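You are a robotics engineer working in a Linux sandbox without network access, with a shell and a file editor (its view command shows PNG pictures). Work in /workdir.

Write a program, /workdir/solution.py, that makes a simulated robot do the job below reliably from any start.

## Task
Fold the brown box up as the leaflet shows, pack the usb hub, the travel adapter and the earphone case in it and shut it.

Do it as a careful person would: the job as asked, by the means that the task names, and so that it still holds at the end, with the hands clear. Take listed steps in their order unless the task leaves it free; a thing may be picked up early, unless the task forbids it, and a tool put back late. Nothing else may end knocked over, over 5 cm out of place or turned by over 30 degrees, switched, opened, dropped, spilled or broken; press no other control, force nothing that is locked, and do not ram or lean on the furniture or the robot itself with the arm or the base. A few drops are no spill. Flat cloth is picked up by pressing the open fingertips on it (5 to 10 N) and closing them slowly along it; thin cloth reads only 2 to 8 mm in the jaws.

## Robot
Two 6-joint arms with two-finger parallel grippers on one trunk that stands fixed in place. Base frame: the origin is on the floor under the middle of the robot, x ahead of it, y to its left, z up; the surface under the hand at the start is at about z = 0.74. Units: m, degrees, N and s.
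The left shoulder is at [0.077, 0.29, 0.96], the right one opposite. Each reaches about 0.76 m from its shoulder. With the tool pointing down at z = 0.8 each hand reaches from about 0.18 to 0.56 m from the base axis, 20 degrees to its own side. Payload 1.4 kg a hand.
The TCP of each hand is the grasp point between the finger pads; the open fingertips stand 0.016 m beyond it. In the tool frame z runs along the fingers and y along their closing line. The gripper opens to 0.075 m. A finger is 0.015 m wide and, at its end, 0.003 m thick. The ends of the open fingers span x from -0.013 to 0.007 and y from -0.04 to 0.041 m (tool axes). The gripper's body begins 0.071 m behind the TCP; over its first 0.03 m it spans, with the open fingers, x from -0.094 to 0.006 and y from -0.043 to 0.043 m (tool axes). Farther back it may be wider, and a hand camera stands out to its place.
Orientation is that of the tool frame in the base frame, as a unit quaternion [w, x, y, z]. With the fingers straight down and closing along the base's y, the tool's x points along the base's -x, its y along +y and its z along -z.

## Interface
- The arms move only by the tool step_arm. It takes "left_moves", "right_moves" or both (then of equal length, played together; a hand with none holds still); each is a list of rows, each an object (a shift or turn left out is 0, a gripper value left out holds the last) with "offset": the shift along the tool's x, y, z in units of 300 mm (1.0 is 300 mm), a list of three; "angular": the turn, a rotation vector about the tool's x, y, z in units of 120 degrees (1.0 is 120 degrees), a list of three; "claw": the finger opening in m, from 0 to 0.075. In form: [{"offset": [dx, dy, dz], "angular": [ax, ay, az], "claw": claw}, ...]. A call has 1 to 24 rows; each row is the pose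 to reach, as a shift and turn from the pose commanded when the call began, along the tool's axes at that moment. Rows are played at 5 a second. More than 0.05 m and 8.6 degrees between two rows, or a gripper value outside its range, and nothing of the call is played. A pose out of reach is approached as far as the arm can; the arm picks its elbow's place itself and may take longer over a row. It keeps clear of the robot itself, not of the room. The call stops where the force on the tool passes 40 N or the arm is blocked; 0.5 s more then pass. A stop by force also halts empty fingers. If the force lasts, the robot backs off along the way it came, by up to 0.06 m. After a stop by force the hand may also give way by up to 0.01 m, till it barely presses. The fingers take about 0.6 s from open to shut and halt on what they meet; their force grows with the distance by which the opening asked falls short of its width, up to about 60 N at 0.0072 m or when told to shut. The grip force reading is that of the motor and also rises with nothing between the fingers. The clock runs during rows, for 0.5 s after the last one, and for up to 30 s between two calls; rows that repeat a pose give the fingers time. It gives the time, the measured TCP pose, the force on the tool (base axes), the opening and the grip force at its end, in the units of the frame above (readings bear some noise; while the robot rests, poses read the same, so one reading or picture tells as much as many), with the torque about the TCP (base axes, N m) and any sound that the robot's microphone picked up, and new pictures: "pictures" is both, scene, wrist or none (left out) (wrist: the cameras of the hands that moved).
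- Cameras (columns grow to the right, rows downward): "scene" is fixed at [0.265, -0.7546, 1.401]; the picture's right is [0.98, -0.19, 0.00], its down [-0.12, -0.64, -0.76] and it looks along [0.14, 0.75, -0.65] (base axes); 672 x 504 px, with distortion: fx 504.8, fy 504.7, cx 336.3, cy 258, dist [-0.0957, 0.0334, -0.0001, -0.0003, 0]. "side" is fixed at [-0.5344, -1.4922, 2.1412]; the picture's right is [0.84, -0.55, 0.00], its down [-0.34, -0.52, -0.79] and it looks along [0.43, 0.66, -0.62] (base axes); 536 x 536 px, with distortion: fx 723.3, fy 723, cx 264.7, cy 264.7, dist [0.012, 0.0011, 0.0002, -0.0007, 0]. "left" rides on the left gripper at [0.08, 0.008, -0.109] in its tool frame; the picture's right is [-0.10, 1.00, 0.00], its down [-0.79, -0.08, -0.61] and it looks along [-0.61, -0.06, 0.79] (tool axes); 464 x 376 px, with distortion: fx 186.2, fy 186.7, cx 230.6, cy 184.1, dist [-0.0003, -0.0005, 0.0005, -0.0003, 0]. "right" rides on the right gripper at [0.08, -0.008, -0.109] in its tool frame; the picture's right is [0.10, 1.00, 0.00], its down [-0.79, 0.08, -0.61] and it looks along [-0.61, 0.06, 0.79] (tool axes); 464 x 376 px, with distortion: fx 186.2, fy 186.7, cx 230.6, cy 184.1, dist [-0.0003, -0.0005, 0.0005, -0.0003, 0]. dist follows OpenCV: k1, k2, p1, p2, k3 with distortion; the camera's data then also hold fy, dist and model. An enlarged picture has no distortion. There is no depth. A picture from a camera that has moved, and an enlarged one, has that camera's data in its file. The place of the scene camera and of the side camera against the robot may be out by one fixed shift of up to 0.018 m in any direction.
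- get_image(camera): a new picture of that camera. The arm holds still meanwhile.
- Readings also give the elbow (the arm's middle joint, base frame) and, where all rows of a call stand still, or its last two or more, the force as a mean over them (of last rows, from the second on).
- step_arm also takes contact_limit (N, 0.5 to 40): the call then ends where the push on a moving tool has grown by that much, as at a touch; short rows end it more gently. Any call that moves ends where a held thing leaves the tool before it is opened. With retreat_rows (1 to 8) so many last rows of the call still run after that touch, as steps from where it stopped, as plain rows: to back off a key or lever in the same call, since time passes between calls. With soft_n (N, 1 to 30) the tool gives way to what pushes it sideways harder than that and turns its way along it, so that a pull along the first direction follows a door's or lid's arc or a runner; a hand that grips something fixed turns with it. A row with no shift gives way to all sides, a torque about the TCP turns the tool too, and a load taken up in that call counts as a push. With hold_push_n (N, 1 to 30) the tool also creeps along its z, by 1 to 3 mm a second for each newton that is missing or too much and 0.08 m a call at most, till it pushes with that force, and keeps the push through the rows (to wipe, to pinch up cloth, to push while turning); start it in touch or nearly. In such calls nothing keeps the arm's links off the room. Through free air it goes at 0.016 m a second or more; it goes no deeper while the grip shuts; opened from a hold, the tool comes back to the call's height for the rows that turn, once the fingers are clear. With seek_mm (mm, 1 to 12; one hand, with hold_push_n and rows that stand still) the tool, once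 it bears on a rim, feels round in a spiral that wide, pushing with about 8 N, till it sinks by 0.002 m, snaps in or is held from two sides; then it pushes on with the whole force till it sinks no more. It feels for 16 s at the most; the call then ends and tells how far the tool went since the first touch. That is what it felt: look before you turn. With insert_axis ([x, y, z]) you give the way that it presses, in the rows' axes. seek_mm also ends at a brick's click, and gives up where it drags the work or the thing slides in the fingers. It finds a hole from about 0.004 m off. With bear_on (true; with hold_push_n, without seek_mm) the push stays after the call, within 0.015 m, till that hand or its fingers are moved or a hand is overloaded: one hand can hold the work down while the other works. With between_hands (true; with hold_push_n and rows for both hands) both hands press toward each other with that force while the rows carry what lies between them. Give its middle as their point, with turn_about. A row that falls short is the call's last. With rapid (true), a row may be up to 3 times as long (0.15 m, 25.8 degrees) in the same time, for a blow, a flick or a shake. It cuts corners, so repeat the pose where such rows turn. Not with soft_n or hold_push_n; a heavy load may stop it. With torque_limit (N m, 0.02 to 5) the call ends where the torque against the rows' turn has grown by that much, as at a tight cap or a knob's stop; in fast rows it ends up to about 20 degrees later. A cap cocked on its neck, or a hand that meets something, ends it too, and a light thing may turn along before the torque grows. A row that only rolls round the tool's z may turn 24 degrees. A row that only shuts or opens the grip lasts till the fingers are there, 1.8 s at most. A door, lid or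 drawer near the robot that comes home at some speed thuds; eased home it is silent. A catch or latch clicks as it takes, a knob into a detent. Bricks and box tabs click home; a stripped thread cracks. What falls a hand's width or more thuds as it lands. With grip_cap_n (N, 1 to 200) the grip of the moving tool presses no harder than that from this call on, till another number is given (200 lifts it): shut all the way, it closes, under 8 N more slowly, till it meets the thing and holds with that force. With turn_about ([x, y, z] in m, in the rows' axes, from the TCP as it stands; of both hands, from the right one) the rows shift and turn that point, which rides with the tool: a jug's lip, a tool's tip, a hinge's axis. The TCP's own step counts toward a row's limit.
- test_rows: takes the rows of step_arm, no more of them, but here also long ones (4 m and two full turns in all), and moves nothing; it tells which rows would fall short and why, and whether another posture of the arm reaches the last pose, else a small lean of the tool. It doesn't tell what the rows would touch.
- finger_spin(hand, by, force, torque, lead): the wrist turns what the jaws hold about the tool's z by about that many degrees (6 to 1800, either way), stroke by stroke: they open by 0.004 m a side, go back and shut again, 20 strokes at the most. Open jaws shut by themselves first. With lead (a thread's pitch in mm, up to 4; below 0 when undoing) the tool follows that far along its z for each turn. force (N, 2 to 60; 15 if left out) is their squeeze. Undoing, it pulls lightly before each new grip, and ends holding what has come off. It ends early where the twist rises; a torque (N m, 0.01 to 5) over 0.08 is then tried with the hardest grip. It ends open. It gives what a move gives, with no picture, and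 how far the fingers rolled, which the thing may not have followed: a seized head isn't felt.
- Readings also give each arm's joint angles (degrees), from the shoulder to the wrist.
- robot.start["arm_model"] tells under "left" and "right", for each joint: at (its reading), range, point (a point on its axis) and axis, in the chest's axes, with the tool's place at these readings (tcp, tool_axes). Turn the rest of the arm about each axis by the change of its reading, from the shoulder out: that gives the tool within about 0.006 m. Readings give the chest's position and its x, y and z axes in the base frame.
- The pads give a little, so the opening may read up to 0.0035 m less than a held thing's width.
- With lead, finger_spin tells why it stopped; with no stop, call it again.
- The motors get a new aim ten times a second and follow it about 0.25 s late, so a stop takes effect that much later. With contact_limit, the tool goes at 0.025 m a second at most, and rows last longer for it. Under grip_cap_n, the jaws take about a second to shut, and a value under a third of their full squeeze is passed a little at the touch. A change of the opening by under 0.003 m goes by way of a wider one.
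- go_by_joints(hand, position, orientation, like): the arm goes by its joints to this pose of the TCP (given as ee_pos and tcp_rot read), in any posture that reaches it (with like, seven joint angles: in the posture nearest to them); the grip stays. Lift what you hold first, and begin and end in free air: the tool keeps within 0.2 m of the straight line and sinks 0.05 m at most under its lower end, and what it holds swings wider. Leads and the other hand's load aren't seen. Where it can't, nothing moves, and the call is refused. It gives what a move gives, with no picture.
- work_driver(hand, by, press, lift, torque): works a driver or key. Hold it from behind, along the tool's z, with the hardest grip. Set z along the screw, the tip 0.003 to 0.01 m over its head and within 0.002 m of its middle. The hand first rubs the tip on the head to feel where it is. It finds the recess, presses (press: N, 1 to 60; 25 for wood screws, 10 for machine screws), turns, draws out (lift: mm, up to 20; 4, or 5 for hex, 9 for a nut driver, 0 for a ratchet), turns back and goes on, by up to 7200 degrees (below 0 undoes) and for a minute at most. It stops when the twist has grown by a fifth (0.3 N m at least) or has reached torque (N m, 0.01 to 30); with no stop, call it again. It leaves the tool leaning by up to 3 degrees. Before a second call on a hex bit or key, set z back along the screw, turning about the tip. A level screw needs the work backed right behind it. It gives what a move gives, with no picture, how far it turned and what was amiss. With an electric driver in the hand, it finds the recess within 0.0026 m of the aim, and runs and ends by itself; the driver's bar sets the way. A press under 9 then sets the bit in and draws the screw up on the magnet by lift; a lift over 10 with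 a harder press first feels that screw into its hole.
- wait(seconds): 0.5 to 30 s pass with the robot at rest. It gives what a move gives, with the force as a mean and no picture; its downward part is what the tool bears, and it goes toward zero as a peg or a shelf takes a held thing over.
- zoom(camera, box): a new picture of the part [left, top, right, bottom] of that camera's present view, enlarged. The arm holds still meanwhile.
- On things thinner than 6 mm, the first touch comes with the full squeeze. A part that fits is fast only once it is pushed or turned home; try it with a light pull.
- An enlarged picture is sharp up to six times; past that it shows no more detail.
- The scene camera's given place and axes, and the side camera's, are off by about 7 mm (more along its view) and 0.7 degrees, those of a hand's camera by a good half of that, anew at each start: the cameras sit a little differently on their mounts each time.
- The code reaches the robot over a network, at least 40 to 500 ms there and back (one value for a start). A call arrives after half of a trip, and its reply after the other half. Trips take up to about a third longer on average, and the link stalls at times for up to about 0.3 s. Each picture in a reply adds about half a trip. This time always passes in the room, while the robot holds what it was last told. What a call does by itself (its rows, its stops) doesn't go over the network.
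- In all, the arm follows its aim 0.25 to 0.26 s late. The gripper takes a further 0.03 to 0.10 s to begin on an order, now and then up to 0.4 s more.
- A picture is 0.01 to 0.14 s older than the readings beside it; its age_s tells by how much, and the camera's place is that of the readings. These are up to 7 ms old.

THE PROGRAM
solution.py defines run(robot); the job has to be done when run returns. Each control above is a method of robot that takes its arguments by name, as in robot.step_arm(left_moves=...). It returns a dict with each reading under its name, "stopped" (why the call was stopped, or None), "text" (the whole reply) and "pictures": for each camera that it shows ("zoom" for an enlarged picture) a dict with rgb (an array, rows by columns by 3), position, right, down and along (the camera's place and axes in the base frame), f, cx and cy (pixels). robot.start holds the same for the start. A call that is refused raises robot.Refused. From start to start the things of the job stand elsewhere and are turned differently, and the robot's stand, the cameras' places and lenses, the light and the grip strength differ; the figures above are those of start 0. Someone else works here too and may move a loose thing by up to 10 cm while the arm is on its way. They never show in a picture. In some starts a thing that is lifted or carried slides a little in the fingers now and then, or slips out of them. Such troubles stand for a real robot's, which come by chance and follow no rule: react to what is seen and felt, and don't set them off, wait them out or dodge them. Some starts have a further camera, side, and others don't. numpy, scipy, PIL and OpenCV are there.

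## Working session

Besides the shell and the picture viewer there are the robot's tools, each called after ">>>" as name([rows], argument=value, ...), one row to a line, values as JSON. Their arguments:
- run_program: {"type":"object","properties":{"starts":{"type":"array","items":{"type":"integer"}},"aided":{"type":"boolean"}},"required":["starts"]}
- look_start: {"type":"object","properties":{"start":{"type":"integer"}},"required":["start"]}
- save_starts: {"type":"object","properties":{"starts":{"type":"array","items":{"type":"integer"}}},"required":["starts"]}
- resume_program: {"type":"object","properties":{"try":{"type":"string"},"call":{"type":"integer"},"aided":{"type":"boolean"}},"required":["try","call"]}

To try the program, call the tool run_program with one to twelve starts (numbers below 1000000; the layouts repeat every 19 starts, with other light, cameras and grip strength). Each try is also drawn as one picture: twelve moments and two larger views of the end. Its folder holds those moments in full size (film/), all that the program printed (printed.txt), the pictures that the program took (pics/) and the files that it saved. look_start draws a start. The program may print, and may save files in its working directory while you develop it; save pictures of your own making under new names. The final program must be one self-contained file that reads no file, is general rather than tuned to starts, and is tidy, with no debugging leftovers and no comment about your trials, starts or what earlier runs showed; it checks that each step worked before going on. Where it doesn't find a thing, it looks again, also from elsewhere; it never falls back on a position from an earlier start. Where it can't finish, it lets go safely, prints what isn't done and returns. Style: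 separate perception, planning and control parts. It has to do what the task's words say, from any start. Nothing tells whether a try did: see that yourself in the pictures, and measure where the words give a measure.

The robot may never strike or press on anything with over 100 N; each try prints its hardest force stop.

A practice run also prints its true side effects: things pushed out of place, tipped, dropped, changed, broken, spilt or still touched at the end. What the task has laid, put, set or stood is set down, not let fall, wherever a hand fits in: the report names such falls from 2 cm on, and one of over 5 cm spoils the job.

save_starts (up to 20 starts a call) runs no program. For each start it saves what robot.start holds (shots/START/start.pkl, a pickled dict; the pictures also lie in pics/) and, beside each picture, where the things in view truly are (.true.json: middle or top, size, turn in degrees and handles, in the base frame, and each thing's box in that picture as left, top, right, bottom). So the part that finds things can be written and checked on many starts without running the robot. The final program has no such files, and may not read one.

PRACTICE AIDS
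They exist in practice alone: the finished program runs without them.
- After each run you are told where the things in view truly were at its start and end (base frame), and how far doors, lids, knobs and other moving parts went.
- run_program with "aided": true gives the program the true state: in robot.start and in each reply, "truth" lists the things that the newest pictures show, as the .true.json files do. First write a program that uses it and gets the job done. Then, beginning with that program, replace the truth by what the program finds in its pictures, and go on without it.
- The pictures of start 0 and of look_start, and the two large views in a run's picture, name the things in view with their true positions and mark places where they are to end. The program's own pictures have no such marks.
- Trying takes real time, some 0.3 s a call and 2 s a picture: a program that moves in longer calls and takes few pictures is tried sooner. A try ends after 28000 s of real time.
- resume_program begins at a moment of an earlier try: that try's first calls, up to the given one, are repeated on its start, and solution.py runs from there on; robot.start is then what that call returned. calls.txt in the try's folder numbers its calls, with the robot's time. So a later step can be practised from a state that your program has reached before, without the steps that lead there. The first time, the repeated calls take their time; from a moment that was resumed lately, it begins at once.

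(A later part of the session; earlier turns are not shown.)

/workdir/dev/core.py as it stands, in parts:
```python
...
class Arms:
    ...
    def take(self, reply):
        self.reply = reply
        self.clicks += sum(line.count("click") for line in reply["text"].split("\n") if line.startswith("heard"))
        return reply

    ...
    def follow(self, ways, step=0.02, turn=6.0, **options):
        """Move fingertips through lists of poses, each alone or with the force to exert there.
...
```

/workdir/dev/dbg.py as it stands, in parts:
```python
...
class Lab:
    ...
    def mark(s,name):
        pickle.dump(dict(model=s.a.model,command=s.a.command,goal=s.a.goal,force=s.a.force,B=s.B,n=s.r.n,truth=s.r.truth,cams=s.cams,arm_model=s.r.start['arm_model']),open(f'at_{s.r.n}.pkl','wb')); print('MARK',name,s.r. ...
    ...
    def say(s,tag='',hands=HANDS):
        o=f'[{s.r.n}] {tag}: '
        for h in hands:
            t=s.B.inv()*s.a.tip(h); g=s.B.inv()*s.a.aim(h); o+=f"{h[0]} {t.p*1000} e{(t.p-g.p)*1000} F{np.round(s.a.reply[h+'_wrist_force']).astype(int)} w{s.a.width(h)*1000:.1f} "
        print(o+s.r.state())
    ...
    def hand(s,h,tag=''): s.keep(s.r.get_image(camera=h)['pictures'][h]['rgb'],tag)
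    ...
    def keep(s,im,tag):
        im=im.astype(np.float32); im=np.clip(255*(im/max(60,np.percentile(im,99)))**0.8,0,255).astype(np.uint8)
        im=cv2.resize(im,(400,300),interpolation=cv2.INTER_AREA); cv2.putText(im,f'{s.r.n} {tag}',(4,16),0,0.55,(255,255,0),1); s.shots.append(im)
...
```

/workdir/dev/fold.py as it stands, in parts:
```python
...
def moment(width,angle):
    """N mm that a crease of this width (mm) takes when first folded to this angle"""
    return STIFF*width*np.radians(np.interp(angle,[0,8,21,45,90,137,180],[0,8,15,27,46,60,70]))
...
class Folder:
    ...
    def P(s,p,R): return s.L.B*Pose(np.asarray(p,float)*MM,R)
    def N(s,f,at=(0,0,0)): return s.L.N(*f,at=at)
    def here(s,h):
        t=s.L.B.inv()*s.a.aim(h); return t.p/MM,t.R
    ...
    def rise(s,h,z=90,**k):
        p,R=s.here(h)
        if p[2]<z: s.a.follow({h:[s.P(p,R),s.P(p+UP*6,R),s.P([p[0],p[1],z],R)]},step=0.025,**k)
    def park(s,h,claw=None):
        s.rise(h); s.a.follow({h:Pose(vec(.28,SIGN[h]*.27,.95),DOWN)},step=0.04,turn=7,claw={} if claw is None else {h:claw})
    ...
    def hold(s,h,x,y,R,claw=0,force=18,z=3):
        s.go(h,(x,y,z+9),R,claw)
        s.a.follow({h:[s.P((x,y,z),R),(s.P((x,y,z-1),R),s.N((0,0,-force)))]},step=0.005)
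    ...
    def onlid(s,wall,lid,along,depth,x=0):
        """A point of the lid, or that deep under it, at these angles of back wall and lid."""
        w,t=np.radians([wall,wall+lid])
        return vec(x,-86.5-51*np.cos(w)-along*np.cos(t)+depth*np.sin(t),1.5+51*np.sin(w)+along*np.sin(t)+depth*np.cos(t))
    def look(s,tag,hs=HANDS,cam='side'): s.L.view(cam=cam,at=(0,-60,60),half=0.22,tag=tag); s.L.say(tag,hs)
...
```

```bash
cd /workdir/dev; cat fold.py; cat exp.py; cat dbg.py
```

```text
from dbg import *
UP=vec(0,0,1)
OTHER={'left':'right','right':'left'}
SIGN={'left':1,'right':-1}
STIFF=1.1   # N m a radian, for each metre of crease
def moment(width,angle):
    """N mm that a crease of this width (mm) takes when first folded to this angle"""
    return STIFF*width*np.radians(np.interp(angle,[0,8,21,45,90,137,180],[0,8,15,27,46,60,70]))
class Crease:
    def __init__(s,point,out,length,width,normal=UP):
        s.H,s.u,s.n,s.L,s.W=vec(*point),vec(*out),vec(*normal),length,width; s.axis=cross(s.u,s.n)
    def turn(s,deg): return rot(s.axis*np.radians(deg))
    def along(s,deg): return s.turn(deg)@s.u
    def face(s,deg): return s.turn(deg)@s.n
class Folder:
    verbose=False
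    def __init__(s,L): s.L=L; s.a=L.a
    def P(s,p,R): return s.L.B*Pose(np.asarray(p,float)*MM,R)
    def N(s,f,at=(0,0,0)): return s.L.N(*f,at=at)
    def here(s,h):
        t=s.L.B.inv()*s.a.aim(h); return t.p/MM,t.R
    def locate(s,tag='',**k):
        s.L.view(tag=tag,**k); s.L.B=s.L.r.box(); s.L.say(tag,[])
    def rise(s,h,z=90,**k):
        p,R=s.here(h)
        if p[2]<z: s.a.follow({h:[s.P(p,R),s.P(p+UP*6,R),s.P([p[0],p[1],z],R)]},step=0.025,**k)
    def park(s,h,claw=None):
        s.rise(h); s.a.follow({h:Pose(vec(.28,SIGN[h]*.27,.95),DOWN)},step=0.04,turn=7,claw={} if claw is None else {h:claw})
    def go(s,h,p,R,claw,above=90):
        s.rise(h,above)
        s.a.follow({h:[s.P([p[0],p[1],max(above,p[2])],R)]},step=0.04,turn=7,claw={h:claw},grip_cap_n=200)
        s.a.follow({h:[s.P(p,R)]},step=0.02)
    def hold(s,h,x,y,R,claw=0,force=18,z=3):
        s.go(h,(x,y,z+9),R,claw)
        s.a.follow({h:[s.P((x,y,z),R),(s.P((x,y,z-1),R),s.N((0,0,-force)))]},step=0.005)
    def drag(s,goal,spots,down=9):
        """Fingertips pressed on the card at these spots take it along to the goal."""
        a=s.a; B=s.L.B
        for h,(x,y) in spots.items(): s.go(h,(x,y,12),B.R.T@DOWN,0)
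        a.follow({h:[s.P((x,y,3),B.R.T@DOWN),(s.P((x,y,2),B.R.T@DOWN),wrench(-down*UP))] for h,(x,y) in spots.items()},step=0.005)
        want={h:a.tip(h).p+goal(vec(x,y,0)*MM)-B(vec(x,y,0)*MM) for h,(x,y) in spots.items()}
        def pose(p): return Pose(np.r_[p[:2],TABLE_Z+0.002],DOWN)
        way={}
        for h in spots:
            p=a.tip(h).p; d=want[h]-p; f=wrench(0.55*down*d/max(0.01,np.linalg.norm(d))-down*UP)
            way[h]=[(pose(p),f),(pose(want[h]),f),(pose(want[h]),wrench(-down*UP))]
        a.follow(way,step=0.012)
        print('drag',*[(want[h]-a.tip(h).p)*1000 for h in spots])
        a.follow({h:[pose(a.tip(h).p),pose(a.tip(h).p).shifted(0.06*UP)] for h in spots},step=0.02)
    def bite(s,h,c,R0,roll=32,down=24,d=13,cap=13,inward=3,turn=2.6):
        """One finger presses the card behind the crease; the other takes the edge and levers it up."""
        a=s.a; wide=min(75,c.L+d+7); flat=-np.degrees(3/wide)
        def T(roll,w,z=2):
            return s.P(vec(*(c.H-d*c.u)[:2],z)+c.along(roll)*w/2,c.turn(roll)@R0)
        def F(t,w,f,share=0,push=0): return s.N(-UP*f*(1-share)-c.u*push,-c.along(t)*w/2)+s.N(-UP*f*share,c.along(t)*w/2)
        def state():
            t=s.L.B.inv()*a.tip(h); i=t.p/MM-t.R[:,1]*np.sign(t.R[:,1]@c.u)*a.width(h)*500
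            return 'r%.1f in%.0f w%.1f g%.0f F%.0f,%.0f | '%(np.degrees(np.arcsin(t.R[:,2]@c.u)),(c.H-i)@c.u,a.width(h)*1000,a.reply[h+'_gripper_force'],(s.L.B.R@c.u)@a.reply[h+'_wrist_force'],a.reply[h+'_wrist_force'][2])
        p=s.L.B.inv()*T(flat,wide,20); s.go(h,p.p/MM,p.R,wide*MM,above=s.here(h)[0][2] if s.here(h)[0][2]<30 else 90)
        held=False; o='bite '; t=flat
        try:
            a.follow({h:[T(flat,wide,3),(T(flat,wide),F(0,wide,5,.5)),(T(flat,wide),F(0,wide,down,.25))]},step=0.004); o+=state()
            a.follow({h:[(T(flat,wide-8),F(0,wide,down,.25,inward))]},claw={h:(c.L-14)*MM},rest=6,grip_cap_n=cap); w=a.width(h)*1000; o+=state()
            t=roll
            a.follow({h:[(T(u,w-u/12),F(u,w,down,-0.06,inward)) for u in np.linspace(2,roll,7)]},turn=turn,rest=0,carrying=True); o+=state()
            held=a.width(h)>(c.L-5)*MM and a.reply[h+'_gripper_force']>2
            if held: a.take(s.L.r.wait(seconds=2))
            a.follow({h:[(T(t,w),F(t,w,down)),(T(t,wide),F(t,wide,down/2))]},step=0.008,turn=5,claw={h:wide*MM})
        except Trouble as e:
            held=None if 'force' in str(e) else False
        print(o,held)
        a.follow({h:[T(t,wide),T(flat,wide,24).shifted(s.L.B.R@c.u*0.002)]},step=0.008,claw={h:wide*MM})
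        return held
    def sweep(s,h,c,pose,start,top,holder=None,wait=0,extra=1.0,depth=11):
        """The shut fingers push a raised panel over."""
        a=s.a; r=c.L-8
        def way(t,push=True):
            edge=c.H+c.along(t)*c.L-c.face(t)*1.5+c.u*4.5-UP*depth; edge[2]=max(edge[2],2)
            onto=c.H+c.along(t)*r-c.face(t)*3.5
            k=np.clip((t-90)/20,0,1); p=edge*(1-k)+onto*k
            f=c.face(t)*(moment(c.W,t)/r+extra*k)-c.along(t)*np.interp(t,[30,80],[3.5,0])
            if holder is not None:
                to=vec(*holder,0)-p; f=f+c.axis*(f@c.u)*(to@c.axis)/(to@c.u)
            return (s.P(p,pose(t)),s.N(f)) if push else s.P(p+c.u*6,pose(t))
        p=s.L.B.inv()*way(start,False); s.go(h,p.p/MM+c.u*6,p.R,0)
        a.follow({h:[way(start,False)]+[way(t) for t in np.linspace(start,top,int((top-start)/10)+1)]},step=0.008)
        if wait: a.take(s.L.r.wait(seconds=wait))
        s.L.view(tag='top',at=tuple(c.H)); s.L.say('top',[h])
        a.follow({h:[way(t,False) for t in np.linspace(top,top*.55,6)]},step=0.012); s.rise(h)
    def side(s,k):
        c=Crease((k*81.5,40,1.5),(k,0,0),50,167)
        s.bite('left',c,rz(-90)@DOWN); s.rise('left',60); s.locate('bitten')
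        lean=lambda t: ry(np.interp(t,[20,90,135],[-8,-5,-5]) if k<0 else 0)@rx(-22)@rz(-90)@DOWN
        p=c.H+c.u*62+UP*40; s.go('left',p,lean(0),0)
        s.hold('right',-k*55,-20,rx(30)@rz(90+20*k)@DOWN)
        s.L.mark('held')
        s.sweep('left',c,lean,14,132,holder=(-k*55,-20),wait=15)
        s.park('right'); s.locate('side')
    def ear(s,k,end,top=142):
        """k: far or near side; end: front or back"""
        name='brown box '+('left' if k>0 else 'right')
        h='left' if end>0 else 'right'; start=s.L.r.truth[name+(' front ear' if end>0 else ' back ear')]['now']
        c=Crease((k*81.5,end*83.3,13),(0,end,0),58,46,(-k,0,0))
        def way(t,push=True):
            R=ry(-k*np.interp(t,[60,130],[0,5]))@rx(-end*np.interp(t,[60,130],[15,27]))@rz(60*end)@DOWN
            n=c.face(t); off=1.5+6.5*abs(n@R[:,0])+2*abs(n@R[:,1])
            p=c.H+c.along(t)*42-n*(off if push else off+12)
            return (s.P(p,R),s.N(n*moment(46,t)/42)) if push else s.P(p,R)
        p=s.L.B.inv()*way(start-8,False); s.go(h,p.p/MM,p.R,0,above=75)
        s.a.follow({h:[way(t) for t in np.linspace(start,top,12)]},step=0.012)
        s.a.take(s.L.r.wait(seconds=5))
        s.L.hand(h,'top'); s.L.say('top',[h])
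        s.a.follow({h:[way(t,False) for t in np.linspace(top,85,5)]},step=0.012); s.rise(h,75)
        s.L.hand(h,'ear'); s.L.say('ear',[])
    def finger(s,h,toward=None):
        """Where the tip of the finger on that side of the jaws is (mm, box frame)."""
        t=s.L.B.inv()*s.a.tip(h); y=t.R[:,1]
        return t.p/MM+(0 if toward is None else y*np.sign(y@toward)*s.a.width(h)*500)
    def lift(s,h,c,R,top,w=45,press=4,wait=0,most=8):
        """The outer finger's pad takes the raised edge of a panel by friction and carries it over."""
        a=s.a; inward=R[:,1]*np.sign(-R[:,1]@c.u); r=c.L-11
        def at(p,f): return (s.P(p+inward*w/2,R),s.N(f,-inward*w/2))
        def edge(t):
            p=c.H+c.along(t)*c.L-c.face(t)*1.5-UP*13; p[2]=max(p[2],0); return p
        def onto(t): return c.H+c.along(t)*r-c.face(t)*(1.5+np.interp(t,[90,180],[0,2]))
        s.go(h,edge(0)+c.u*9+inward*w/2+UP*8,R,w*MM)
        a.follow({h:[at(edge(0)+c.u*9,0*UP),at(edge(0)+c.u*7,-UP),at(edge(0),-UP-c.u),at(edge(0),-UP-c.u*(press+1))]},step=0.004)
        a.follow({h:[at(edge(t),c.face(t)*moment(c.W,t)/c.L-c.along(t)*np.interp(t,[45,75],[press,0])) for t in np.linspace(14,75,13)]},step=0.008,rest=0)
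        bias=np.zeros(3); t=90; o=''
        for _ in range(14):
            f=c.face(t)*moment(c.W,t)/r
            a.follow({h:[at(onto(t),f+bias)]},step=0.005,rest=1)
            p=s.finger(h,c.u); e=p-onto(t); phi=t+np.degrees(np.arctan2(e@c.face(t),r+e@c.along(t)))
            o+='%.0f:%.0f r%.0f b%.0f,%.0f | '%(t,phi,r+e@c.along(t),bias@c.face(t),bias@c.along(t))
            if phi>top-2.5: break
            bias-=0.15*e; bias*=min(1,most/np.linalg.norm(bias)); t=min(top,max(t,phi+16))
        print(o); a.take(s.L.r.wait(seconds=wait))
        s.L.hz(h,[130,110,330,260],'%d'%top); s.L.say('%d'%top,[h])
        a.follow({h:[at(onto(top),f*.7)]+[at(onto(t)+c.u*2,0*UP) for t in np.linspace(top-20,top*.58,5)]},step=0.012); s.rise(h)
    def clamp(s,h,k,angle=87,force=10):
        """Pinch a side from above and hold it upright."""
        e=SIGN[h]; R=ry(k*(90-angle))@rx(-38*e)@rz(-90*e)@DOWN
        p=vec(k*(81.5+30*np.cos(np.radians(angle))),e*48,33)
        s.go(h,p,R,0.034,above=75); s.a.settle(h)
        s.a.grip(h,0,rows=6,grip_cap_n=25)
        s.a.follow({h:[(s.P(p,R),s.N((0,0,-force)))]})
    def unclamp(s,h):
        p,R=s.here(h); s.a.follow({h:[s.P(p,R)]},rest=0); s.a.grip(h,0.03,rows=3,grip_cap_n=200); s.rise(h,75)
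    def over(s,k,start,top=147):
        a=s.a; h='left'
        c=Crease((k*81.5,30,1.5),(k,0,0),50,167); r=40
        R=rx(-22)@rz(-90)@DOWN
        def way(t,push=True,more=0):
            p=c.H+c.along(t)*r-c.face(t)*3.5
            f=c.face(t)*(moment(c.W,t)/r*np.clip((t-start)/50,0,1)+more)
            return (s.P(p,R),s.N(f)) if push else s.P(p+c.u*6,R)
        def angle():
            d=(s.L.B.inv()*a.tip(h)).p/MM-c.H; return np.degrees(np.arctan2(d[2],d@c.u))+2
        p=s.L.B.inv()*way(start,False); s.go(h,p.p/MM+c.u*6,p.R,0)
        s.hold('right',-k*50,-55,rx(35)@rz(90+20*k)@DOWN)
        a.follow({h:[way(start,False)]+[way(t) for t in np.linspace(start,135,7)]},step=0.008)
        for m in (4,6,8,10,12,14):
            a.follow({h:[way(top,True,m)]},step=0.008,rest=8); print(m,'%.1f'%angle())
            if angle()>top-2: break
        a.follow({h:[way(top,True,m-3)]}); a.take(s.L.r.wait(seconds=6)); s.L.hand(h,'waited'); s.L.say('waited %.1f'%angle(),[h])
        a.follow({h:[way(top)]+[way(t,False) for t in np.linspace(top,78,6)]},step=0.012); s.rise(h)
        s.park('right')
    def A(s,y,z,lean,w=0,f=(0,0),side=0):
        R=ry(side)@rx(-lean)@DOWN; y_=R[:,1]*w/2
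        return (s.P(vec(0,y,z)+y_,R),s.N((0,f[0],f[1]),-y_))
    def front1(s):
        a=s.a; h='left'; A=s.A
        p=s.L.B.inv()*A(207,14,30)[0]; s.go(h,p.p/MM,p.R,0)
        a.follow({h:[A(203,2,30),A(190,2,30,0,(-1,0)),A(188,3,30,0,(-3,0))]},step=0.005)
        a.follow({h:[A(183,18,30,0,(-3,0.3)),A(172,36,30,0,(-2,0.5)),A(152,52,30,0,(-1.5,0.5)),A(120,60,30,0,(-1.5,0.5))]},step=0.006)
        a.follow({h:[A(120,61,32,48,(-1.5,0))]},claw={h:0.048},step=0.01)
        a.follow({h:[A(104,70,32,48,(-1.5,0)),A(88,72,32,48,(-1.5,-.5))]},step=0.006)
    def front2(s):
        a=s.a; h='left'; bias=np.zeros(2); A=s.A
        def finger():
            t=s.L.B.inv()*a.tip(h); return (t.p/MM-t.R[:,1]*a.width(h)*500)[1:]
        for y,z,lean,w,f in [(76,69,30,48,(-1.5,-.5)),(65,64,27,48,(-1.5,-1)),(58,57,22,48,(-1.5,-1.5)),(56,51,18,47,(-1,-2)),(56,45,14,45,(-1,-2.5)),(60,36,9,40,(-1,-3)),(67,28,3,30,(-1,-3))]:
            a.follow({h:[A(y,z,lean,w,bias+f)]},step=0.004,turn=3,claw={h:w*MM})
            e=finger()-vec(y,z); bias[0]-=0.15*e[0]; bias[1]=np.clip(bias[1]-0.3*e[1],-4,2)
        a.follow({h:[A(72,23,0,22,(0,-3))]},step=0.006,claw={h:0.020},rest=2)
        a.follow({h:[A(78,21,0,10,(0,-4))]},step=0.006,claw={h:0},grip_cap_n=200,rest=10)
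        a.grip(h,0.013); a.follow({h:[A(76,26,0,13,(0,0),20)]},turn=3)
        a.follow({h:[A(78,26,0,10,(0,0),20)]},claw={h:0.0095},rest=4)
        R=rx(45)@rz(-45)@DOWN
        s.go('right',(-62,0,80),R,0,above=80)
        y=(s.L.B.inv()*a.tip(h)).p[1]/MM+6
        a.follow({'right':[s.P((-62,y,68),R)]})
        c0=a.clicks
        for f in (14,19,23,26):
            try: a.follow({'right':[(s.P((-62,y,52),R),s.N((0,0,-f)))]},step=0.004,rest=4)
            except Trouble as e: print(e)
            print(f,a.clicks-c0)
            if a.clicks>c0: break
        a.follow({'right':[s.P((-62,y,54),R),s.P((-62,y,70),R),s.P((-62,0,90),R)]},step=0.012)
        a.grip(h,0.03); a.follow({h:[A(83,42,0,0,(0,0),20),A(83,62,0,0,(0,0),10),A(83,90,0)]},step=0.015); s.L.hand(h,'front'); s.L.say('front',[])
    def prise(s,h,c,R,name,least=19,**k):
        down=21
        for i in range(5):
            held=s.bite(h,c,R,down=down,**k); down-=3*(held is None); s.rise(h,60); s.L.hand(h,'bitten'); s.L.B=s.L.r.box(); s.L.say('bitten',[])
            if s.L.r.truth['brown box '+name]['now']>=least: break
    def lidparts(s):
        flap=Crease((0,-300.7,1.5),(0,-1,0),40.3,143)
        wing={k:Crease((k*77.2,-250,1.5),(k,0,0),41.6,147) for k in (-1,1)}
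        s.park('left')
        for k in wing: s.prise('right',wing[k],rz(90)@DOWN,('left' if k>0 else 'right')+' lid wing')
        s.prise('right',flap,DOWN,'lid flap')
        s.go('right',(0,-300,70),DOWN,0.045)
        s.hold('left',0,-190,rx(-42)@DOWN,force=20); s.L.mark('bitten')
        for k in wing:
            wing[k].H[1]=-262
            s.lift('right',wing[k],ry(k*8)@rx(30)@rz(90)@DOWN,143,wait=6); s.L.hand('right'); s.L.say('wing',[])
        s.lift('right',flap,rx(10)@DOWN,107,wait=5); s.L.hand('right'); s.L.say('flap',[])
        s.go('right',(0,-330,90),DOWN,0); s.go('left',(0,130,90),rx(-40)@DOWN,0); s.L.hand('right'); s.L.B=s.L.r.box(); s.L.say('lid parts',[]); s.L.mark('lidparts')
    def onlid(s,wall,lid,along,depth,x=0):
        """A point of the lid, or that deep under it, at these angles of back wall and lid."""
        w,t=np.radians([wall,wall+lid])
        return vec(x,-86.5-51*np.cos(w)-along*np.cos(t)+depth*np.sin(t),1.5+51*np.sin(w)+along*np.sin(t)+depth*np.cos(t))
    def look(s,tag,hs=HANDS,cam='side'): s.L.view(cam=cam,at=(0,-60,60),half=0.22,tag=tag); s.L.say(tag,hs)
    def back(s,wing=86):
        a=s.a; P=s.P; N=s.N
        s.hold('left',25,15,rx(-28)@rz(-90)@DOWN,force=16)
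        R=rx(20)@rz(90)@DOWN; x=-77.2-30*np.cos(np.radians(wing))
        def at(w,l,pull=0):
            p=s.onlid(w,l,130,30,x); return (P(p,R),N(unit(p-vec(x,-86.5,0))*pull))
        s.go('right',s.onlid(0,0,130,30,x),R,0.026); a.grip('right',0,rows=6,grip_cap_n=12)
        for ws in ((10,20,30),(45,60),(70,80)):
            a.follow({'right':[at(w,w*.25,2.5) for w in ws]},step=0.015); s.look('%d'%ws[-1])
        a.take(s.L.r.wait(seconds=5))
        a.follow({'right':[at(w,w*.2,1) for w in (65,48)]},step=0.015)
        a.grip('right',0.03,grip_cap_n=200); p,R=s.here('right'); a.follow({'right':[P(p-R[:,2]*50,R)]}); s.look('free')
        s.rise('left'); s.L.mark('back')
    def shut(s):
        a=s.a; P=s.P; N=s.N; look=s.look
        RL=rx(-55)@DOWN
        s.hold('left',0,84,RL,force=18,z=53)
        R=rx(42)@DOWN; y=R[:,1]
        def r(Y,z,w,f=(0,0)): return (P(vec(0,Y,z)+y*w/2,R),N((0,*f),y*w/2))
        def l(f): return (P((0,84,52),RL),N((0,-f,-18)))
        p,R0=s.here('right')
        a.follow({'right':[P((p[0],-300,p[2]),R0),r(-330,120,75),r(-300,30,75)]},step=0.03,claw={'right':0.075}); look('behind')
        for Y,f in ((-190,(1.5,0)),(-150,(3,0)),(-125,(4,-1.5)),(-105,(3,-2)),(-93,(3,-2))):
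            a.follow({'right':[r(Y,28,75,f)],'left':[l(f[0])]},step=0.008); look('%d'%Y)
        s.L.mark('22')
        for z,w in ((23,70),(20,64),(19,58),(18,54)):
            a.follow({'right':[r(-92,z,w,(3,-3))]},step=0.004,claw={'right':w*MM},rest=3); look('%d'%w)
        R2=rx(-35)@DOWN
        a.follow({'left':[P((0,84,53),RL),P((0,90,65),RL),P((0,90,95),R2),P((0,55,90),R2),P((0,55,55),R2),(P((0,55,54),R2),N((0,-3,-10)))],'right':[r(-90,18,54,(0,-3))]},step=0.008,rest=5)
        a.follow({'right':[r(-89,18,54,(5,-3))]},rest=10); look('pressed'); s.L.mark('pressed')
        a.take(s.L.r.wait(seconds=10))
        a.follow({'right':[r(-95,25,60),r(-140,90,75)]},claw={'right':0.075}); look('right off',[]); s.rise('left',120); look('free',[])
        a.take(s.L.r.wait(seconds=30)); look('30 s',[]); look('30 s',[],'scene')
from fold import *
@guarded
def run(robot,keep):
    L=Lab(robot,resume='/workdir/runs/069_start0/at_530.pkl'); keep.append(L); a=L.a; F=Folder(L); L.B=L.r.box(); L.r.quiet=('Rfe','Lfe','fw','top','in','Rs','Ls')
    F.back(); L.B=L.r.box(); F.shut()
from core import *
import pickle,os,sys
from PIL import Image
np.set_printoptions(precision=1,suppress=True,linewidth=200)
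SHORT={'right side':'Rs','left side':'Ls','right front ear':'Rfe','left front ear':'Lfe','right back ear':'Rbe','left back ear':'Lbe','front wall':'fw','wall top':'top','inner wall':'in','back wall':'bw','lid':'lid','right lid wing':'Rw','left lid wing':'Lw','lid flap':'flap'}
class Spy:
    quiet=()
    """wraps the robot; counts calls, keeps the truth"""
    def __init__(s,robot):
        s._r=robot; s.seen=set(); s.start=robot.start; s.Refused=robot.Refused; s.n=0; s.truth={}; s.fresh=set(); s.note(robot.start)
    def note(s,r):
        s.fresh=set()
        for t in r.get('truth',[]): s.truth[t['name']]=t; s.fresh.add(t['name'])
        for l in r['text'].split('\n'):
            if not l.startswith(('left_','right_','chest','clock','left joints','right joints','stops so','a new pic','taken')) and 'of its own' not in l and l.strip(): print('  MSG',s.n,l[:200]); s.seen.add(l)
    def __getattr__(s,k):
        def f(**a):
            r=getattr(s._r,k)(**a); s.n+=1; s.note(r); return r
        return f
    def box(s):
        t=s.truth['brown box']; return Pose(t['centre'][:2]+[TABLE_Z],rz(t['yaw']-180))
    def state(s):
        t=s.truth.get('brown box')
        if t is None: return ''
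        x=''
        if 'brown box lid' in s.fresh and 'brown box back wall' not in s.fresh:
            l=s.truth['brown box lid']; p=s.box().inv()(l['centre'])*1000; w=np.radians(np.arange(-5,100)); u=w+np.radians(l['now'])
            x=' bw~%d '%(np.argmin(np.hypot(-86.5-51*np.cos(w)-82*np.cos(u)-p[1],1.5+51*np.sin(w)+82*np.sin(u)-p[2]))-5)
        return x+f"box {t['centre']} {(t['yaw'])%360-180:.0f} tilt {t['tilt']} "+' '.join(f"{v}={s.truth['brown box '+k]['now']:.0f}" for k,v in SHORT.items() if 'brown box '+k in s.fresh and abs(s.truth['brown box '+k]['now'])>0.4 and (v not in s.quiet))
class Lab:
    def __init__(s,robot,st=None,resume=None):
        s.r=Spy(robot); s.shots=[]; s.base=0
        if resume:
            d=pickle.load(open(resume,'rb')); 
            if 'arm_model' not in robot.start: robot.start['arm_model']=d['arm_model']
            s.a=Arms(s.r); s.a.model=d['model']; s.a.command=d['command']; s.a.goal=d['goal']; s.a.force=d['force']; s.B=d['B']; s.r.n=d['n']; s.r.truth={**d['truth'],**s.r.truth}; s.cams=d['cams']
        else:
            s.a=Arms(s.r); cal=pickle.load(open('/workdir/dev/calib.pkl','rb'))
            for h in HANDS:
                s.a.model[h].errors,s.a.model[h].mount=cal[st,h]
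            s.a.anchor()
            s.B=s.r.box(); s.cams={k:{x:y for x,y in v.items() if x!='rgb'} for k,v in robot.start['pictures'].items()}
    def mark(s,name):
        pickle.dump(dict(model=s.a.model,command=s.a.command,goal=s.a.goal,force=s.a.force,B=s.B,n=s.r.n,truth=s.r.truth,cams=s.cams,arm_model=s.r.start['arm_model']),open(f'at_{s.r.n}.pkl','wb')); print('MARK',name,s.r.n)
    def P(s,x,y,z,R): return s.B*Pose(vec(x,y,z)*MM,R)
    def N(s,x,y,z,at=(0,0,0)): return wrench(s.B.R@vec(x,y,z),s.B.R@vec(*at)*MM)
    def say(s,tag='',hands=HANDS):
        o=f'[{s.r.n}] {tag}: '
        for h in hands:
            t=s.B.inv()*s.a.tip(h); g=s.B.inv()*s.a.aim(h); o+=f"{h[0]} {t.p*1000} e{(t.p-g.p)*1000} F{np.round(s.a.reply[h+'_wrist_force']).astype(int)} w{s.a.width(h)*1000:.1f} "
        print(o+s.r.state())
    def view(s,cam='scene',at=(0,0,20),half=0.17,tag=''):
        p=s.cams[cam]; Q=s.B(vec(*at)*MM)-p['position']; z=Q@p['along']; u=p['cx']+p['f']*(Q@p['right'])/z; v=p['cy']+p['f']*(Q@p['down'])/z; w=p['f']*half/z
        W,H=2*p['cx'],2*p['cy']; u=np.clip(u,w,W-w-10); v=np.clip(v,w*.75,H-w*.75-14)
        s.keep(s.r.zoom(camera=cam,box=[float(u-w),float(v-w*.75),float(u+w),float(v+w*.75)])['pictures']['zoom']['rgb'],tag)
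    def hand(s,h,tag=''): s.keep(s.r.get_image(camera=h)['pictures'][h]['rgb'],tag)
    def hz(s,h,box,tag=''): s.keep(s.r.zoom(camera=h,box=[float(b) for b in box])['pictures']['zoom']['rgb'],tag)
    def keep(s,im,tag):
        im=im.astype(np.float32); im=np.clip(255*(im/max(60,np.percentile(im,99)))**0.8,0,255).astype(np.uint8)
        im=cv2.resize(im,(400,300),interpolation=cv2.INTER_AREA); cv2.putText(im,f'{s.r.n} {tag}',(4,16),0,0.55,(255,255,0),1); s.shots.append(im)
    def done(s):
        if not s.shots: return
        c=min(4,len(s.shots)) if len(s.shots)>6 else min(3,len(s.shots)); S=s.shots+[s.shots[0]*0]*(-len(s.shots)%c)
        im=Image.fromarray(np.vstack([np.hstack(S[i:i+c]) for i in range(0,len(S),c)])); im.save('sheet.png')
        try: im.save('/workdir/pics/last.png')
        except Exception as e: print(e)
def guarded(f):
    def run(robot):
        import traceback
        box=[]
        Image.new('RGB',(20,20)).save('/workdir/pics/last.png')
        try: f(robot,box)
        except Exception: print(traceback.format_exc()[-700:])
        for L in box: L.done()
    return run
```

```bash
cd /workdir/dev; cat > exp.py <<'EOF'
from fold import *
def shut(s):
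    a=s.a; P=s.P; N=s.N; look=s.look
    RL=rx(-48)@DOWN
    s.hold('left',0,83,RL,force=16,z=53)
    R=rx(50)@DOWN
    def l(f): return (P((0,83,52),RL),N((0,-f,-16)))
    def r(w,t,more=0,push=0):
        u=np.radians(w+t); n=vec(0,np.sin(u),np.cos(u)); f=max(moment(155,t)/38,1.6)+more
        return (P(s.onlid(w,t,38,-3.5),rx(np.interp(t,[0,60],[50,25]))@DOWN),N(n*f+vec(0,push,0)))
    p,R0=s.here('right')
    a.follow({'right':[P((p[0],-300,max(p[2],170)),R0),P((0,-340,150),R),P((0,-320,40),R)]},step=0.03,claw={'right':0}); look('behind')
    a.follow({'right':[(P((0,-200,36),R),N((0,1,0))),r(50,0)],'left':[l(2)]},step=0.012); look('50')
    a.follow({'right':[r(65,0),r(80,5),r(88,15)],'left':[l(3)]},step=0.008); look('88,15')
    s.L.mark('up')
    for w,t in ((89,35),(89,50),(88,65),(86,75),(86,83),(88,92)):
        a.follow({'right':[r(w,t,push=.5*(t<60))],'left':[l(2)]},step=0.004); look('%d,%d'%(w,t))
    s.L.mark('down')
@guarded
def run(robot,keep):
    L=Lab(robot,resume='/workdir/runs/071_start0/at_548.pkl'); keep.append(L); a=L.a; F=Folder(L); L.r.quiet=('Rfe','Lfe','fw','top','in','Rs','Ls')
    shut(F)
EOF
ls /workdir/runs/071_start0/*.pkl
```

```text
/workdir/runs/071_start0/at_548.pkl
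/workdir/runs/071_start0/at_565.pkl
```

>>> resume_program(try="071_start0", call=548, aided=true)

```text
start 0: the program ran to its end; ended at 1261 s after 23 calls; force stops 0; side effects: kit box front is still touched; kit box roll is still touched; kit box lid is still touched; picture: runs/072_start0/film.png
truly, at the start (base frame, m): brown box middle [0.357, -0.037, 0.741], turned 174.0 degrees; usb hub middle [0.577, 0.141, 0.749], turned -31.0 degrees; brown box inside top [0.357, -0.039, 0.743], turned 174.0 degrees; travel adapter middle [0.551, -0.027, 0.754], turned 99.0 degrees; earphone case middle [0.551, -0.166, 0.752], turned 84.0 degrees; brown box right front ear middle [0.262, 0.085, 0.741], turned to -0.0 degrees (shut 90.0, open 0.0); brown box back wall middle [0.346, -0.149, 0.741], turned to -0.0 degrees (shut 90.0, open 0.0); brown box inner wall middle [0.374, 0.131, 0.741], turned to -0.0 degrees (shut 90.0, open 0.0); brown box wall top middle [0.371, 0.103, 0.741], turned to -0.0 degrees (shut 90.0, open 0.0); brown box right back ear middle [0.239, -0.138, 0.741], turned to 0.0 degrees (shut 90.0, open 0.0); brown box front wall middle [0.368, 0.074, 0.741], turned to -0.0 degrees (shut 90.0, open 0.0); brown box lid middle [0.335, -0.256, 0.741], turned to 0.0 degrees (shut 90.0, open 0.0); brown box right lid wing middle [0.238, -0.249, 0.741], turned to 0.0 degrees (shut 90.0, open 0.0); brown box right side middle [0.25, -0.027, 0.741], turned to -0.0 degrees (shut 90.0, open 0.0); brown box left back ear middle [0.452, -0.159, 0.741], turned to 0.0 degrees (shut 90.0, open 0.0); brown box left lid wing middle [0.431, -0.269, 0.741], turned to 0.0 degrees (shut 90.0, open 0.0)
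truly, at the end (base frame, m): brown box middle [0.396, 0.049, 0.741], turned 175.0 degrees; usb hub middle [0.577, 0.141, 0.749], turned -31.0 degrees; brown box inside top [0.396, 0.047, 0.743], turned 175.0 degrees; travel adapter middle [0.551, -0.027, 0.754], turned 99.0 degrees; earphone case middle [0.554, -0.165, 0.752], turned 88.0 degrees; brown box wall top middle [0.403, 0.131, 0.793], turned to 76.8 degrees (shut 90.0, open 0.0); brown box lid flap middle [0.402, 0.123, 0.815], turned to 95.9 degrees (shut 90.0, open 0.0); brown box front wall middle [0.403, 0.135, 0.767], turned to 90.5 degrees (shut 90.0, open 0.0); brown box inner wall middle [0.403, 0.128, 0.769], turned to 102.2 degrees (shut 90.0, open 0.0); brown box lid middle [0.395, 0.041, 0.814], turned to 74.0 degrees (shut 90.0, open 0.0); brown box back wall middle [0.388, -0.038, 0.767], turned to 90.5 degrees (shut 90.0, open 0.0); brown box left back ear middle [0.442, -0.038, 0.768], turned to 91.4 degrees (shut 90.0, open 0.0); brown box right back ear middle [0.336, -0.028, 0.767], turned to 92.6 degrees (shut 90.0, open 0.0); brown box left lid wing middle [0.471, 0.043, 0.796], turned to 93.7 degrees (shut 90.0, open 0.0); brown box right lid wing middle [0.318, 0.056, 0.796], turned to 87.7 degrees (shut 90.0, open 0.0); brown box left side middle [0.478, 0.041, 0.767], turned to 88.6 degrees (shut 90.0, open 0.0)
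truly, parts that move: brown box right front ear turns from 90 (shut) to 0 (open) degrees: -0 at the start, -0 to 90.1 on the way, 90 at the end; brown box back wall turns from 90 (shut) to 0 (open) degrees: -0 at the start, -0 to 90.6 on the way, 90.5 at the end; brown box inner wall turns from 90 (shut) to 0 (open) degrees: -0 at the start, -0 to 102.2 on the way, 102.2 at the end; brown box wall top turns from 90 (shut) to 0 (open) degrees: -0 at the start, -0 to 77.1 on the way, 76.8 at the end; brown box right back ear turns from 90 (shut) to 0 (open) degrees: 0 at the start, 0 to 92.7 on the way, 92.6 at the end; brown box front wall turns from 90 (shut) to 0 (open) degrees: -0 at the start, -0 to 90.5 on the way, 90.5 at the end; brown box lid turns from 90 (shut) to 0 (open) degrees: 0 at the start, -0.5 to 74 on the way, 74 at the end; brown box right lid wing turns from 90 (shut) to 0 (open) degrees: 0 at the start, 0 to 90 on the way, 87.7 at the end
[555] behind: l [ 1.3 82.1 51.1] e[ 1.3 -0.9 -0.9] F[ 0  2 18] w0.0 r [  -3.6 -319.7   39.8] e[-3.6  0.3 -0.2] F[ 0 -1  1] w0.0  bw~36 box [0.396, 0.049, 0.741] -5 tilt 0 lid=-0 Rw=86 Lw=94 flap=96
[557] 50: l [ 1.1 81.7 51.2] e[ 1.1 -1.3 -0.8] F[ 1  2 18] w0.0 r [   4.2 -140.8   74.5] e[4.2 5.6 7.1] F[ 0  0 -1] w0.0 box [0.396, 0.049, 0.741] -5 tilt 0 Rbe=93 Lbe=91 bw=58 lid=2 Rw=86 Lw=94
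[559] 88,15: l [ 1.  81.4 50.8] e[ 1.  -1.6 -1.2] F[ 2  3 18] w0.0 r [  0.8 -83.4  92.1] e[ 0.7 -0.3  1.8] F[-2 -2  2] w0.0 box [0.396, 0.049, 0.741] -5 tilt 0 Rbe=93 Lbe=91 bw=90 lid=8 Rw=86 Lw=94 flap=96
MARK up 559
[561] 89,35: l [ 1.  81.6 50.8] e[ 1.  -1.4 -1.3] F[ 2  4 18] w0.0 r [  0.7 -69.8  87.9] e[ 0.7 -0.8  1.9] F[-2 -4  1] w0.0 box [0.396, 0.049, 0.741] -5 tilt 0 Rbe=93 Lbe=91 bw=91 lid=27 Rw=86 Lw=94 flap=96
[563] 89,50: l [ 1.  81.5 50.8] e[ 1.  -1.5 -1.2] F[ 2  4 18] w0.0 r [  1.  -60.4  81.7] e[1.  0.6 1.6] F[-2 -4  2] w0.0 box [0.396, 0.049, 0.741] -5 tilt 0 Rbe=93 Lbe=91 bw=91 lid=42 Rw=86 Lw=94 flap=96
[565] 88,65: l [ 1.  81.5 50.8] e[ 1.  -1.5 -1.2] F[ 1  3 18] w0.0 r [  1.1 -54.9  74.7] e[1.1 1.1 1.8] F[-2 -2  3] w0.0 box [0.396, 0.049, 0.741] -5 tilt 0 Rbe=93 Lbe=91 bw=91 lid=54 Rw=87 Lw=94 flap=96
[567] 86,75: l [ 1.  81.5 50.8] e[ 1.  -1.5 -1.2] F[ 2  4 18] w0.0 r [  1.9 -51.7  70.8] e[1.9 3.6 2.7] F[1 1 4] w0.0 box [0.396, 0.049, 0.741] -5 tilt 0 Rbe=93 Lbe=91 bw=90 lid=62 Rw=88 Lw=94 flap=96
[569] 86,83: l [ 0.9 81.4 50.8] e[ 0.9 -1.6 -1.2] F[ 1  2 19] w0.0 r [  2.1 -50.1  64.7] e[2.1 3.4 1.7] F[0 1 5] w0.0 box [0.396, 0.049, 0.741] -5 tilt 0 Rbe=93 Lbe=91 bw=90 lid=71 Rw=88 Lw=94 flap=96
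[571] 88,92: l [ 0.9 81.4 50.7] e[ 0.9 -1.6 -1.3] F[ 3  3 18] w0.0 r [  2.  -49.2  61.8] e[2.  1.1 5.9] F[-1 -1  9] w0.0 box [0.396, 0.049, 0.741] -5 tilt 0 Rbe=93 Lbe=91 bw=90 lid=74 Rw=88 Lw=94 flap=96
MARK down 571
```

View /workdir/pics/last.png

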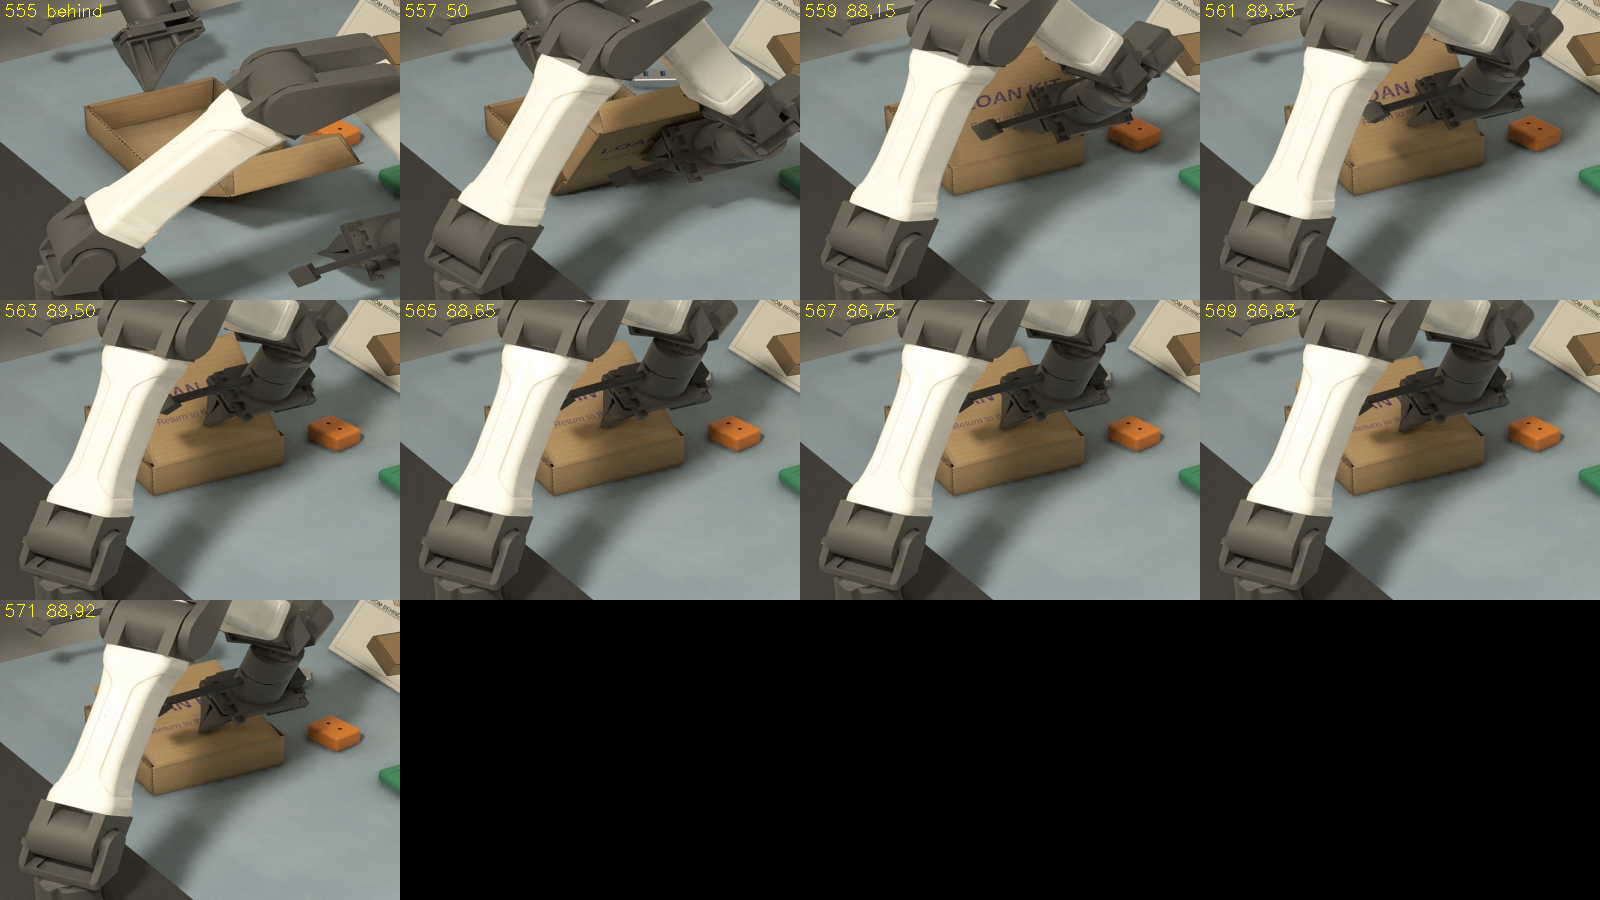

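```bash
cd /workdir/dev; cat > exp.py <<'EOF'
from fold import *
def shut(s):
    a=s.a; P=s.P; N=s.N
    def look(t,hs=HANDS): s.L.hand('left',t); s.L.say(t,hs)
    RL=rx(-48)@DOWN
    def r(w,t,more=0,push=0):
        u=np.radians(w+t); n=vec(0,np.sin(u),np.cos(u)); f=max(moment(155,t)/38,1.6)+more
        return (P(s.onlid(w,t,38,-3.5),rx(np.interp(t,[0,60],[50,25]))@DOWN),N(n*f+vec(0,push,0)))
    look('start')
    a.follow({'right':[r(88,77)]},step=0.004)
    a.follow({'left':[P((0,83,53),RL),P((0,92,60),RL),P((0,92,70),RL)]},step=0.006); look('off')
    a.follow({'left':[(P((0,72,68),RL),N((0,-1,0)))]},step=0.004); look('in')
    a.follow({'right':[r(88,92)]},step=0.004); look('down')
    a.follow({'left':[P((0,100,70),RL)]},step=0.008); look('away')
    R2=rx(-30)@DOWN
    a.follow({'left':[P((0,100,100),R2),P((0,58,100),R2),P((0,58,75),R2),(P((0,58,54),R2),N((0,0,-10)))],'right':[r(89,90)]},step=0.008,rest=5); look('pressed')
    s.L.mark('pressed')
    a.take(s.L.r.wait(seconds=8))
    s.rise('right',120); look('right off',[]); s.rise('left',120); look('free',[])
    s.park('right')
    a.take(s.L.r.wait(seconds=30)); s.look('30 s',[]); s.look('30 s',[],'scene')
@guarded
def run(robot,keep):
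    L=Lab(robot,resume='/workdir/runs/072_start0/at_571.pkl'); keep.append(L); a=L.a; F=Folder(L); L.r.quiet=('Rfe','Lfe','fw','top','in','Rs','Ls')
    shut(F)
EOF
```

```text
(no output)
```

>>> resume_program(try="072_start0", call=571, aided=true)

```text
start 0: the program ran to its end; ended at 1326 s after 21 calls; force stops 0; side effects: none; picture: runs/073_start0/film.png
truly, at the start (base frame, m): brown box middle [0.357, -0.037, 0.741], turned 174.0 degrees; usb hub middle [0.577, 0.141, 0.749], turned -31.0 degrees; brown box inside top [0.357, -0.039, 0.743], turned 174.0 degrees; travel adapter middle [0.551, -0.027, 0.754], turned 99.0 degrees; earphone case middle [0.551, -0.166, 0.752], turned 84.0 degrees; brown box right front ear middle [0.262, 0.085, 0.741], turned to -0.0 degrees (shut 90.0, open 0.0); brown box back wall middle [0.346, -0.149, 0.741], turned to -0.0 degrees (shut 90.0, open 0.0); brown box inner wall middle [0.374, 0.131, 0.741], turned to -0.0 degrees (shut 90.0, open 0.0); brown box wall top middle [0.371, 0.103, 0.741], turned to -0.0 degrees (shut 90.0, open 0.0); brown box right back ear middle [0.239, -0.138, 0.741], turned to 0.0 degrees (shut 90.0, open 0.0); brown box front wall middle [0.368, 0.074, 0.741], turned to -0.0 degrees (shut 90.0, open 0.0); brown box lid middle [0.335, -0.256, 0.741], turned to 0.0 degrees (shut 90.0, open 0.0); brown box right lid wing middle [0.238, -0.249, 0.741], turned to 0.0 degrees (shut 90.0, open 0.0); brown box right side middle [0.25, -0.027, 0.741], turned to -0.0 degrees (shut 90.0, open 0.0); brown box left back ear middle [0.452, -0.159, 0.741], turned to 0.0 degrees (shut 90.0, open 0.0); brown box left lid wing middle [0.431, -0.269, 0.741], turned to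 0.0 degrees (shut 90.0, open 0.0)
truly, at the end (base frame, m): brown box middle [0.396, 0.049, 0.741], turned 174.0 degrees; usb hub middle [0.577, 0.141, 0.749], turned -31.0 degrees; brown box inside top [0.396, 0.047, 0.743], turned 174.0 degrees; travel adapter middle [0.551, -0.027, 0.754], turned 99.0 degrees; earphone case middle [0.554, -0.165, 0.752], turned 88.0 degrees; brown box wall top middle [0.405, 0.132, 0.793], turned to 76.6 degrees (shut 90.0, open 0.0); brown box inner wall middle [0.404, 0.128, 0.769], turned to 102.4 degrees (shut 90.0, open 0.0); brown box front wall middle [0.405, 0.135, 0.767], turned to 89.6 degrees (shut 90.0, open 0.0); brown box lid flap middle [0.392, 0.004, 0.927], turned to 95.3 degrees (shut 90.0, open 0.0); brown box left side middle [0.477, 0.04, 0.767], turned to 89.6 degrees (shut 90.0, open 0.0); brown box right side middle [0.315, 0.057, 0.767], turned to 89.7 degrees (shut 90.0, open 0.0); brown box left lid wing middle [0.464, -0.03, 0.855], turned to 93.6 degrees (shut 90.0, open 0.0); brown box lid middle [0.387, -0.042, 0.859], turned to 57.2 degrees (shut 90.0, open 0.0); brown box right lid wing middle [0.311, -0.014, 0.855], turned to 86.2 degrees (shut 90.0, open 0.0); brown box left back ear middle [0.441, -0.04, 0.767], turned to 88.8 degrees (shut 90.0, open 0.0); brown box right back ear middle [0.335, -0.029, 0.767], turned to 88.9 degrees (shut 90.0, open 0.0)
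truly, parts that move: brown box right front ear turns from 90 (shut) to 0 (open) degrees: -0 at the start, -0 to 89.6 on the way, 89.6 at the end; brown box back wall turns from 90 (shut) to 0 (open) degrees: -0 at the start, -0 to 90.6 on the way, 71.7 at the end; brown box inner wall turns from 90 (shut) to 0 (open) degrees: -0 at the start, -0 to 102.4 on the way, 102.4 at the end; brown box wall top turns from 90 (shut) to 0 (open) degrees: -0 at the start, -0 to 77 on the way, 76.6 at the end; brown box right back ear turns from 90 (shut) to 0 (open) degrees: 0 at the start, 0 to 93.8 on the way, 88.9 at the end; brown box front wall turns from 90 (shut) to 0 (open) degrees: -0 at the start, -0 to 90.5 on the way, 89.6 at the end; brown box lid turns from 90 (shut) to 0 (open) degrees: 0 at the start, -0.5 to 92.6 on the way, 57.2 at the end; brown box right lid wing turns from 90 (shut) to 0 (open) degrees: 0 at the start, 0 to 88 on the way, 86.2 at the end
[572] start: l [ 0.8 81.5 50.9] e[ 0.8 -1.5 -1.1] F[ 2  3 18] w0.0 r [  2.2 -49.3  61.9] e[2.2 1.  6. ] F[-1 -2  8] w0.0 box [0.396, 0.049, 0.741] -5 tilt 0 Rbe=93 Lbe=91 bw=90 lid=74 Rw=88 Lw=94 flap=96
[575] off: l [ 2.6 89.5 72.5] e[ 2.6 -2.5  2.5] F[ 1  0 -1] w0.0 r [  2.4 -52.8  63.6] e[ 2.4 -0.3 -2.1] F[-1  1  1] w0.0 box [0.396, 0.048, 0.741] -5 tilt 0 Rbe=93 Lbe=91 bw=90 lid=72 Rw=88 Lw=94 flap=96
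[577] in: l [-3.9 70.2 65.9] e[-3.9 -1.8 -2.1] F[2 2 0] w0.0 r [  2.3 -53.1  63.9] e[ 2.3 -0.6 -1.8] F[0 0 1] w0.0 box [0.396, 0.048, 0.741] -5 tilt 0 Rbe=93 Lbe=91 bw=89 lid=72 Rw=88 Lw=94 flap=98
[579] down: l [-3.4 70.4 65.3] e[-3.4 -1.6 -2.7] F[ 2  0 -1] w0.0 r [  2.4 -50.5  56.5] e[ 2.4 -0.2  0.6] F[1 0 5] w0.0 box [0.396, 0.048, 0.741] -5 tilt 0 Rbe=93 Lbe=91 bw=89 lid=85 Rw=88 Lw=94 flap=96
[581] away: l [  1.2 101.8  71.5] e[1.2 1.8 1.5] F[-3 -1  1] w0.0 r [  2.2 -50.1  55.7] e[ 2.2  0.1 -0.3] F[1 0 4] w0.0 box [0.396, 0.048, 0.741] -5 tilt 0 Rbe=93 Lbe=91 bw=88 lid=87 Rw=88 Lw=94 flap=95
[583] pressed: l [-4.1 66.  46.1] e[-4.1  8.  -7.9] F[ 0  2 13] w0.0 r [  0.5 -54.6  50.6] e[ 0.5 -5.1 -6.1] F[-2 -1  1] w0.0 box [0.395, 0.047, 0.741] -5 tilt 0 Rbe=94 Lbe=93 bw=90 lid=92 Lw=94 flap=95
MARK pressed 583
[586] right off: box [0.395, 0.047, 0.741] -5 tilt 0 bw=90 lid=93 Rw=88 Lw=94 flap=96
[588] free: box [0.397, 0.049, 0.741] -6 tilt 0 Rbe=89 Lbe=89 bw=72 lid=57 Rw=87 Lw=94 flap=95
[591] 30 s:  bw~52 box [0.396, 0.049, 0.741] -6 tilt 0 Lbe=89 lid=57 Rw=86 Lw=94 flap=95
[592] 30 s:  bw~52 box [0.396, 0.049, 0.741] -6 tilt 0 Lbe=89 lid=57 Rw=86 Lw=94 flap=95
```

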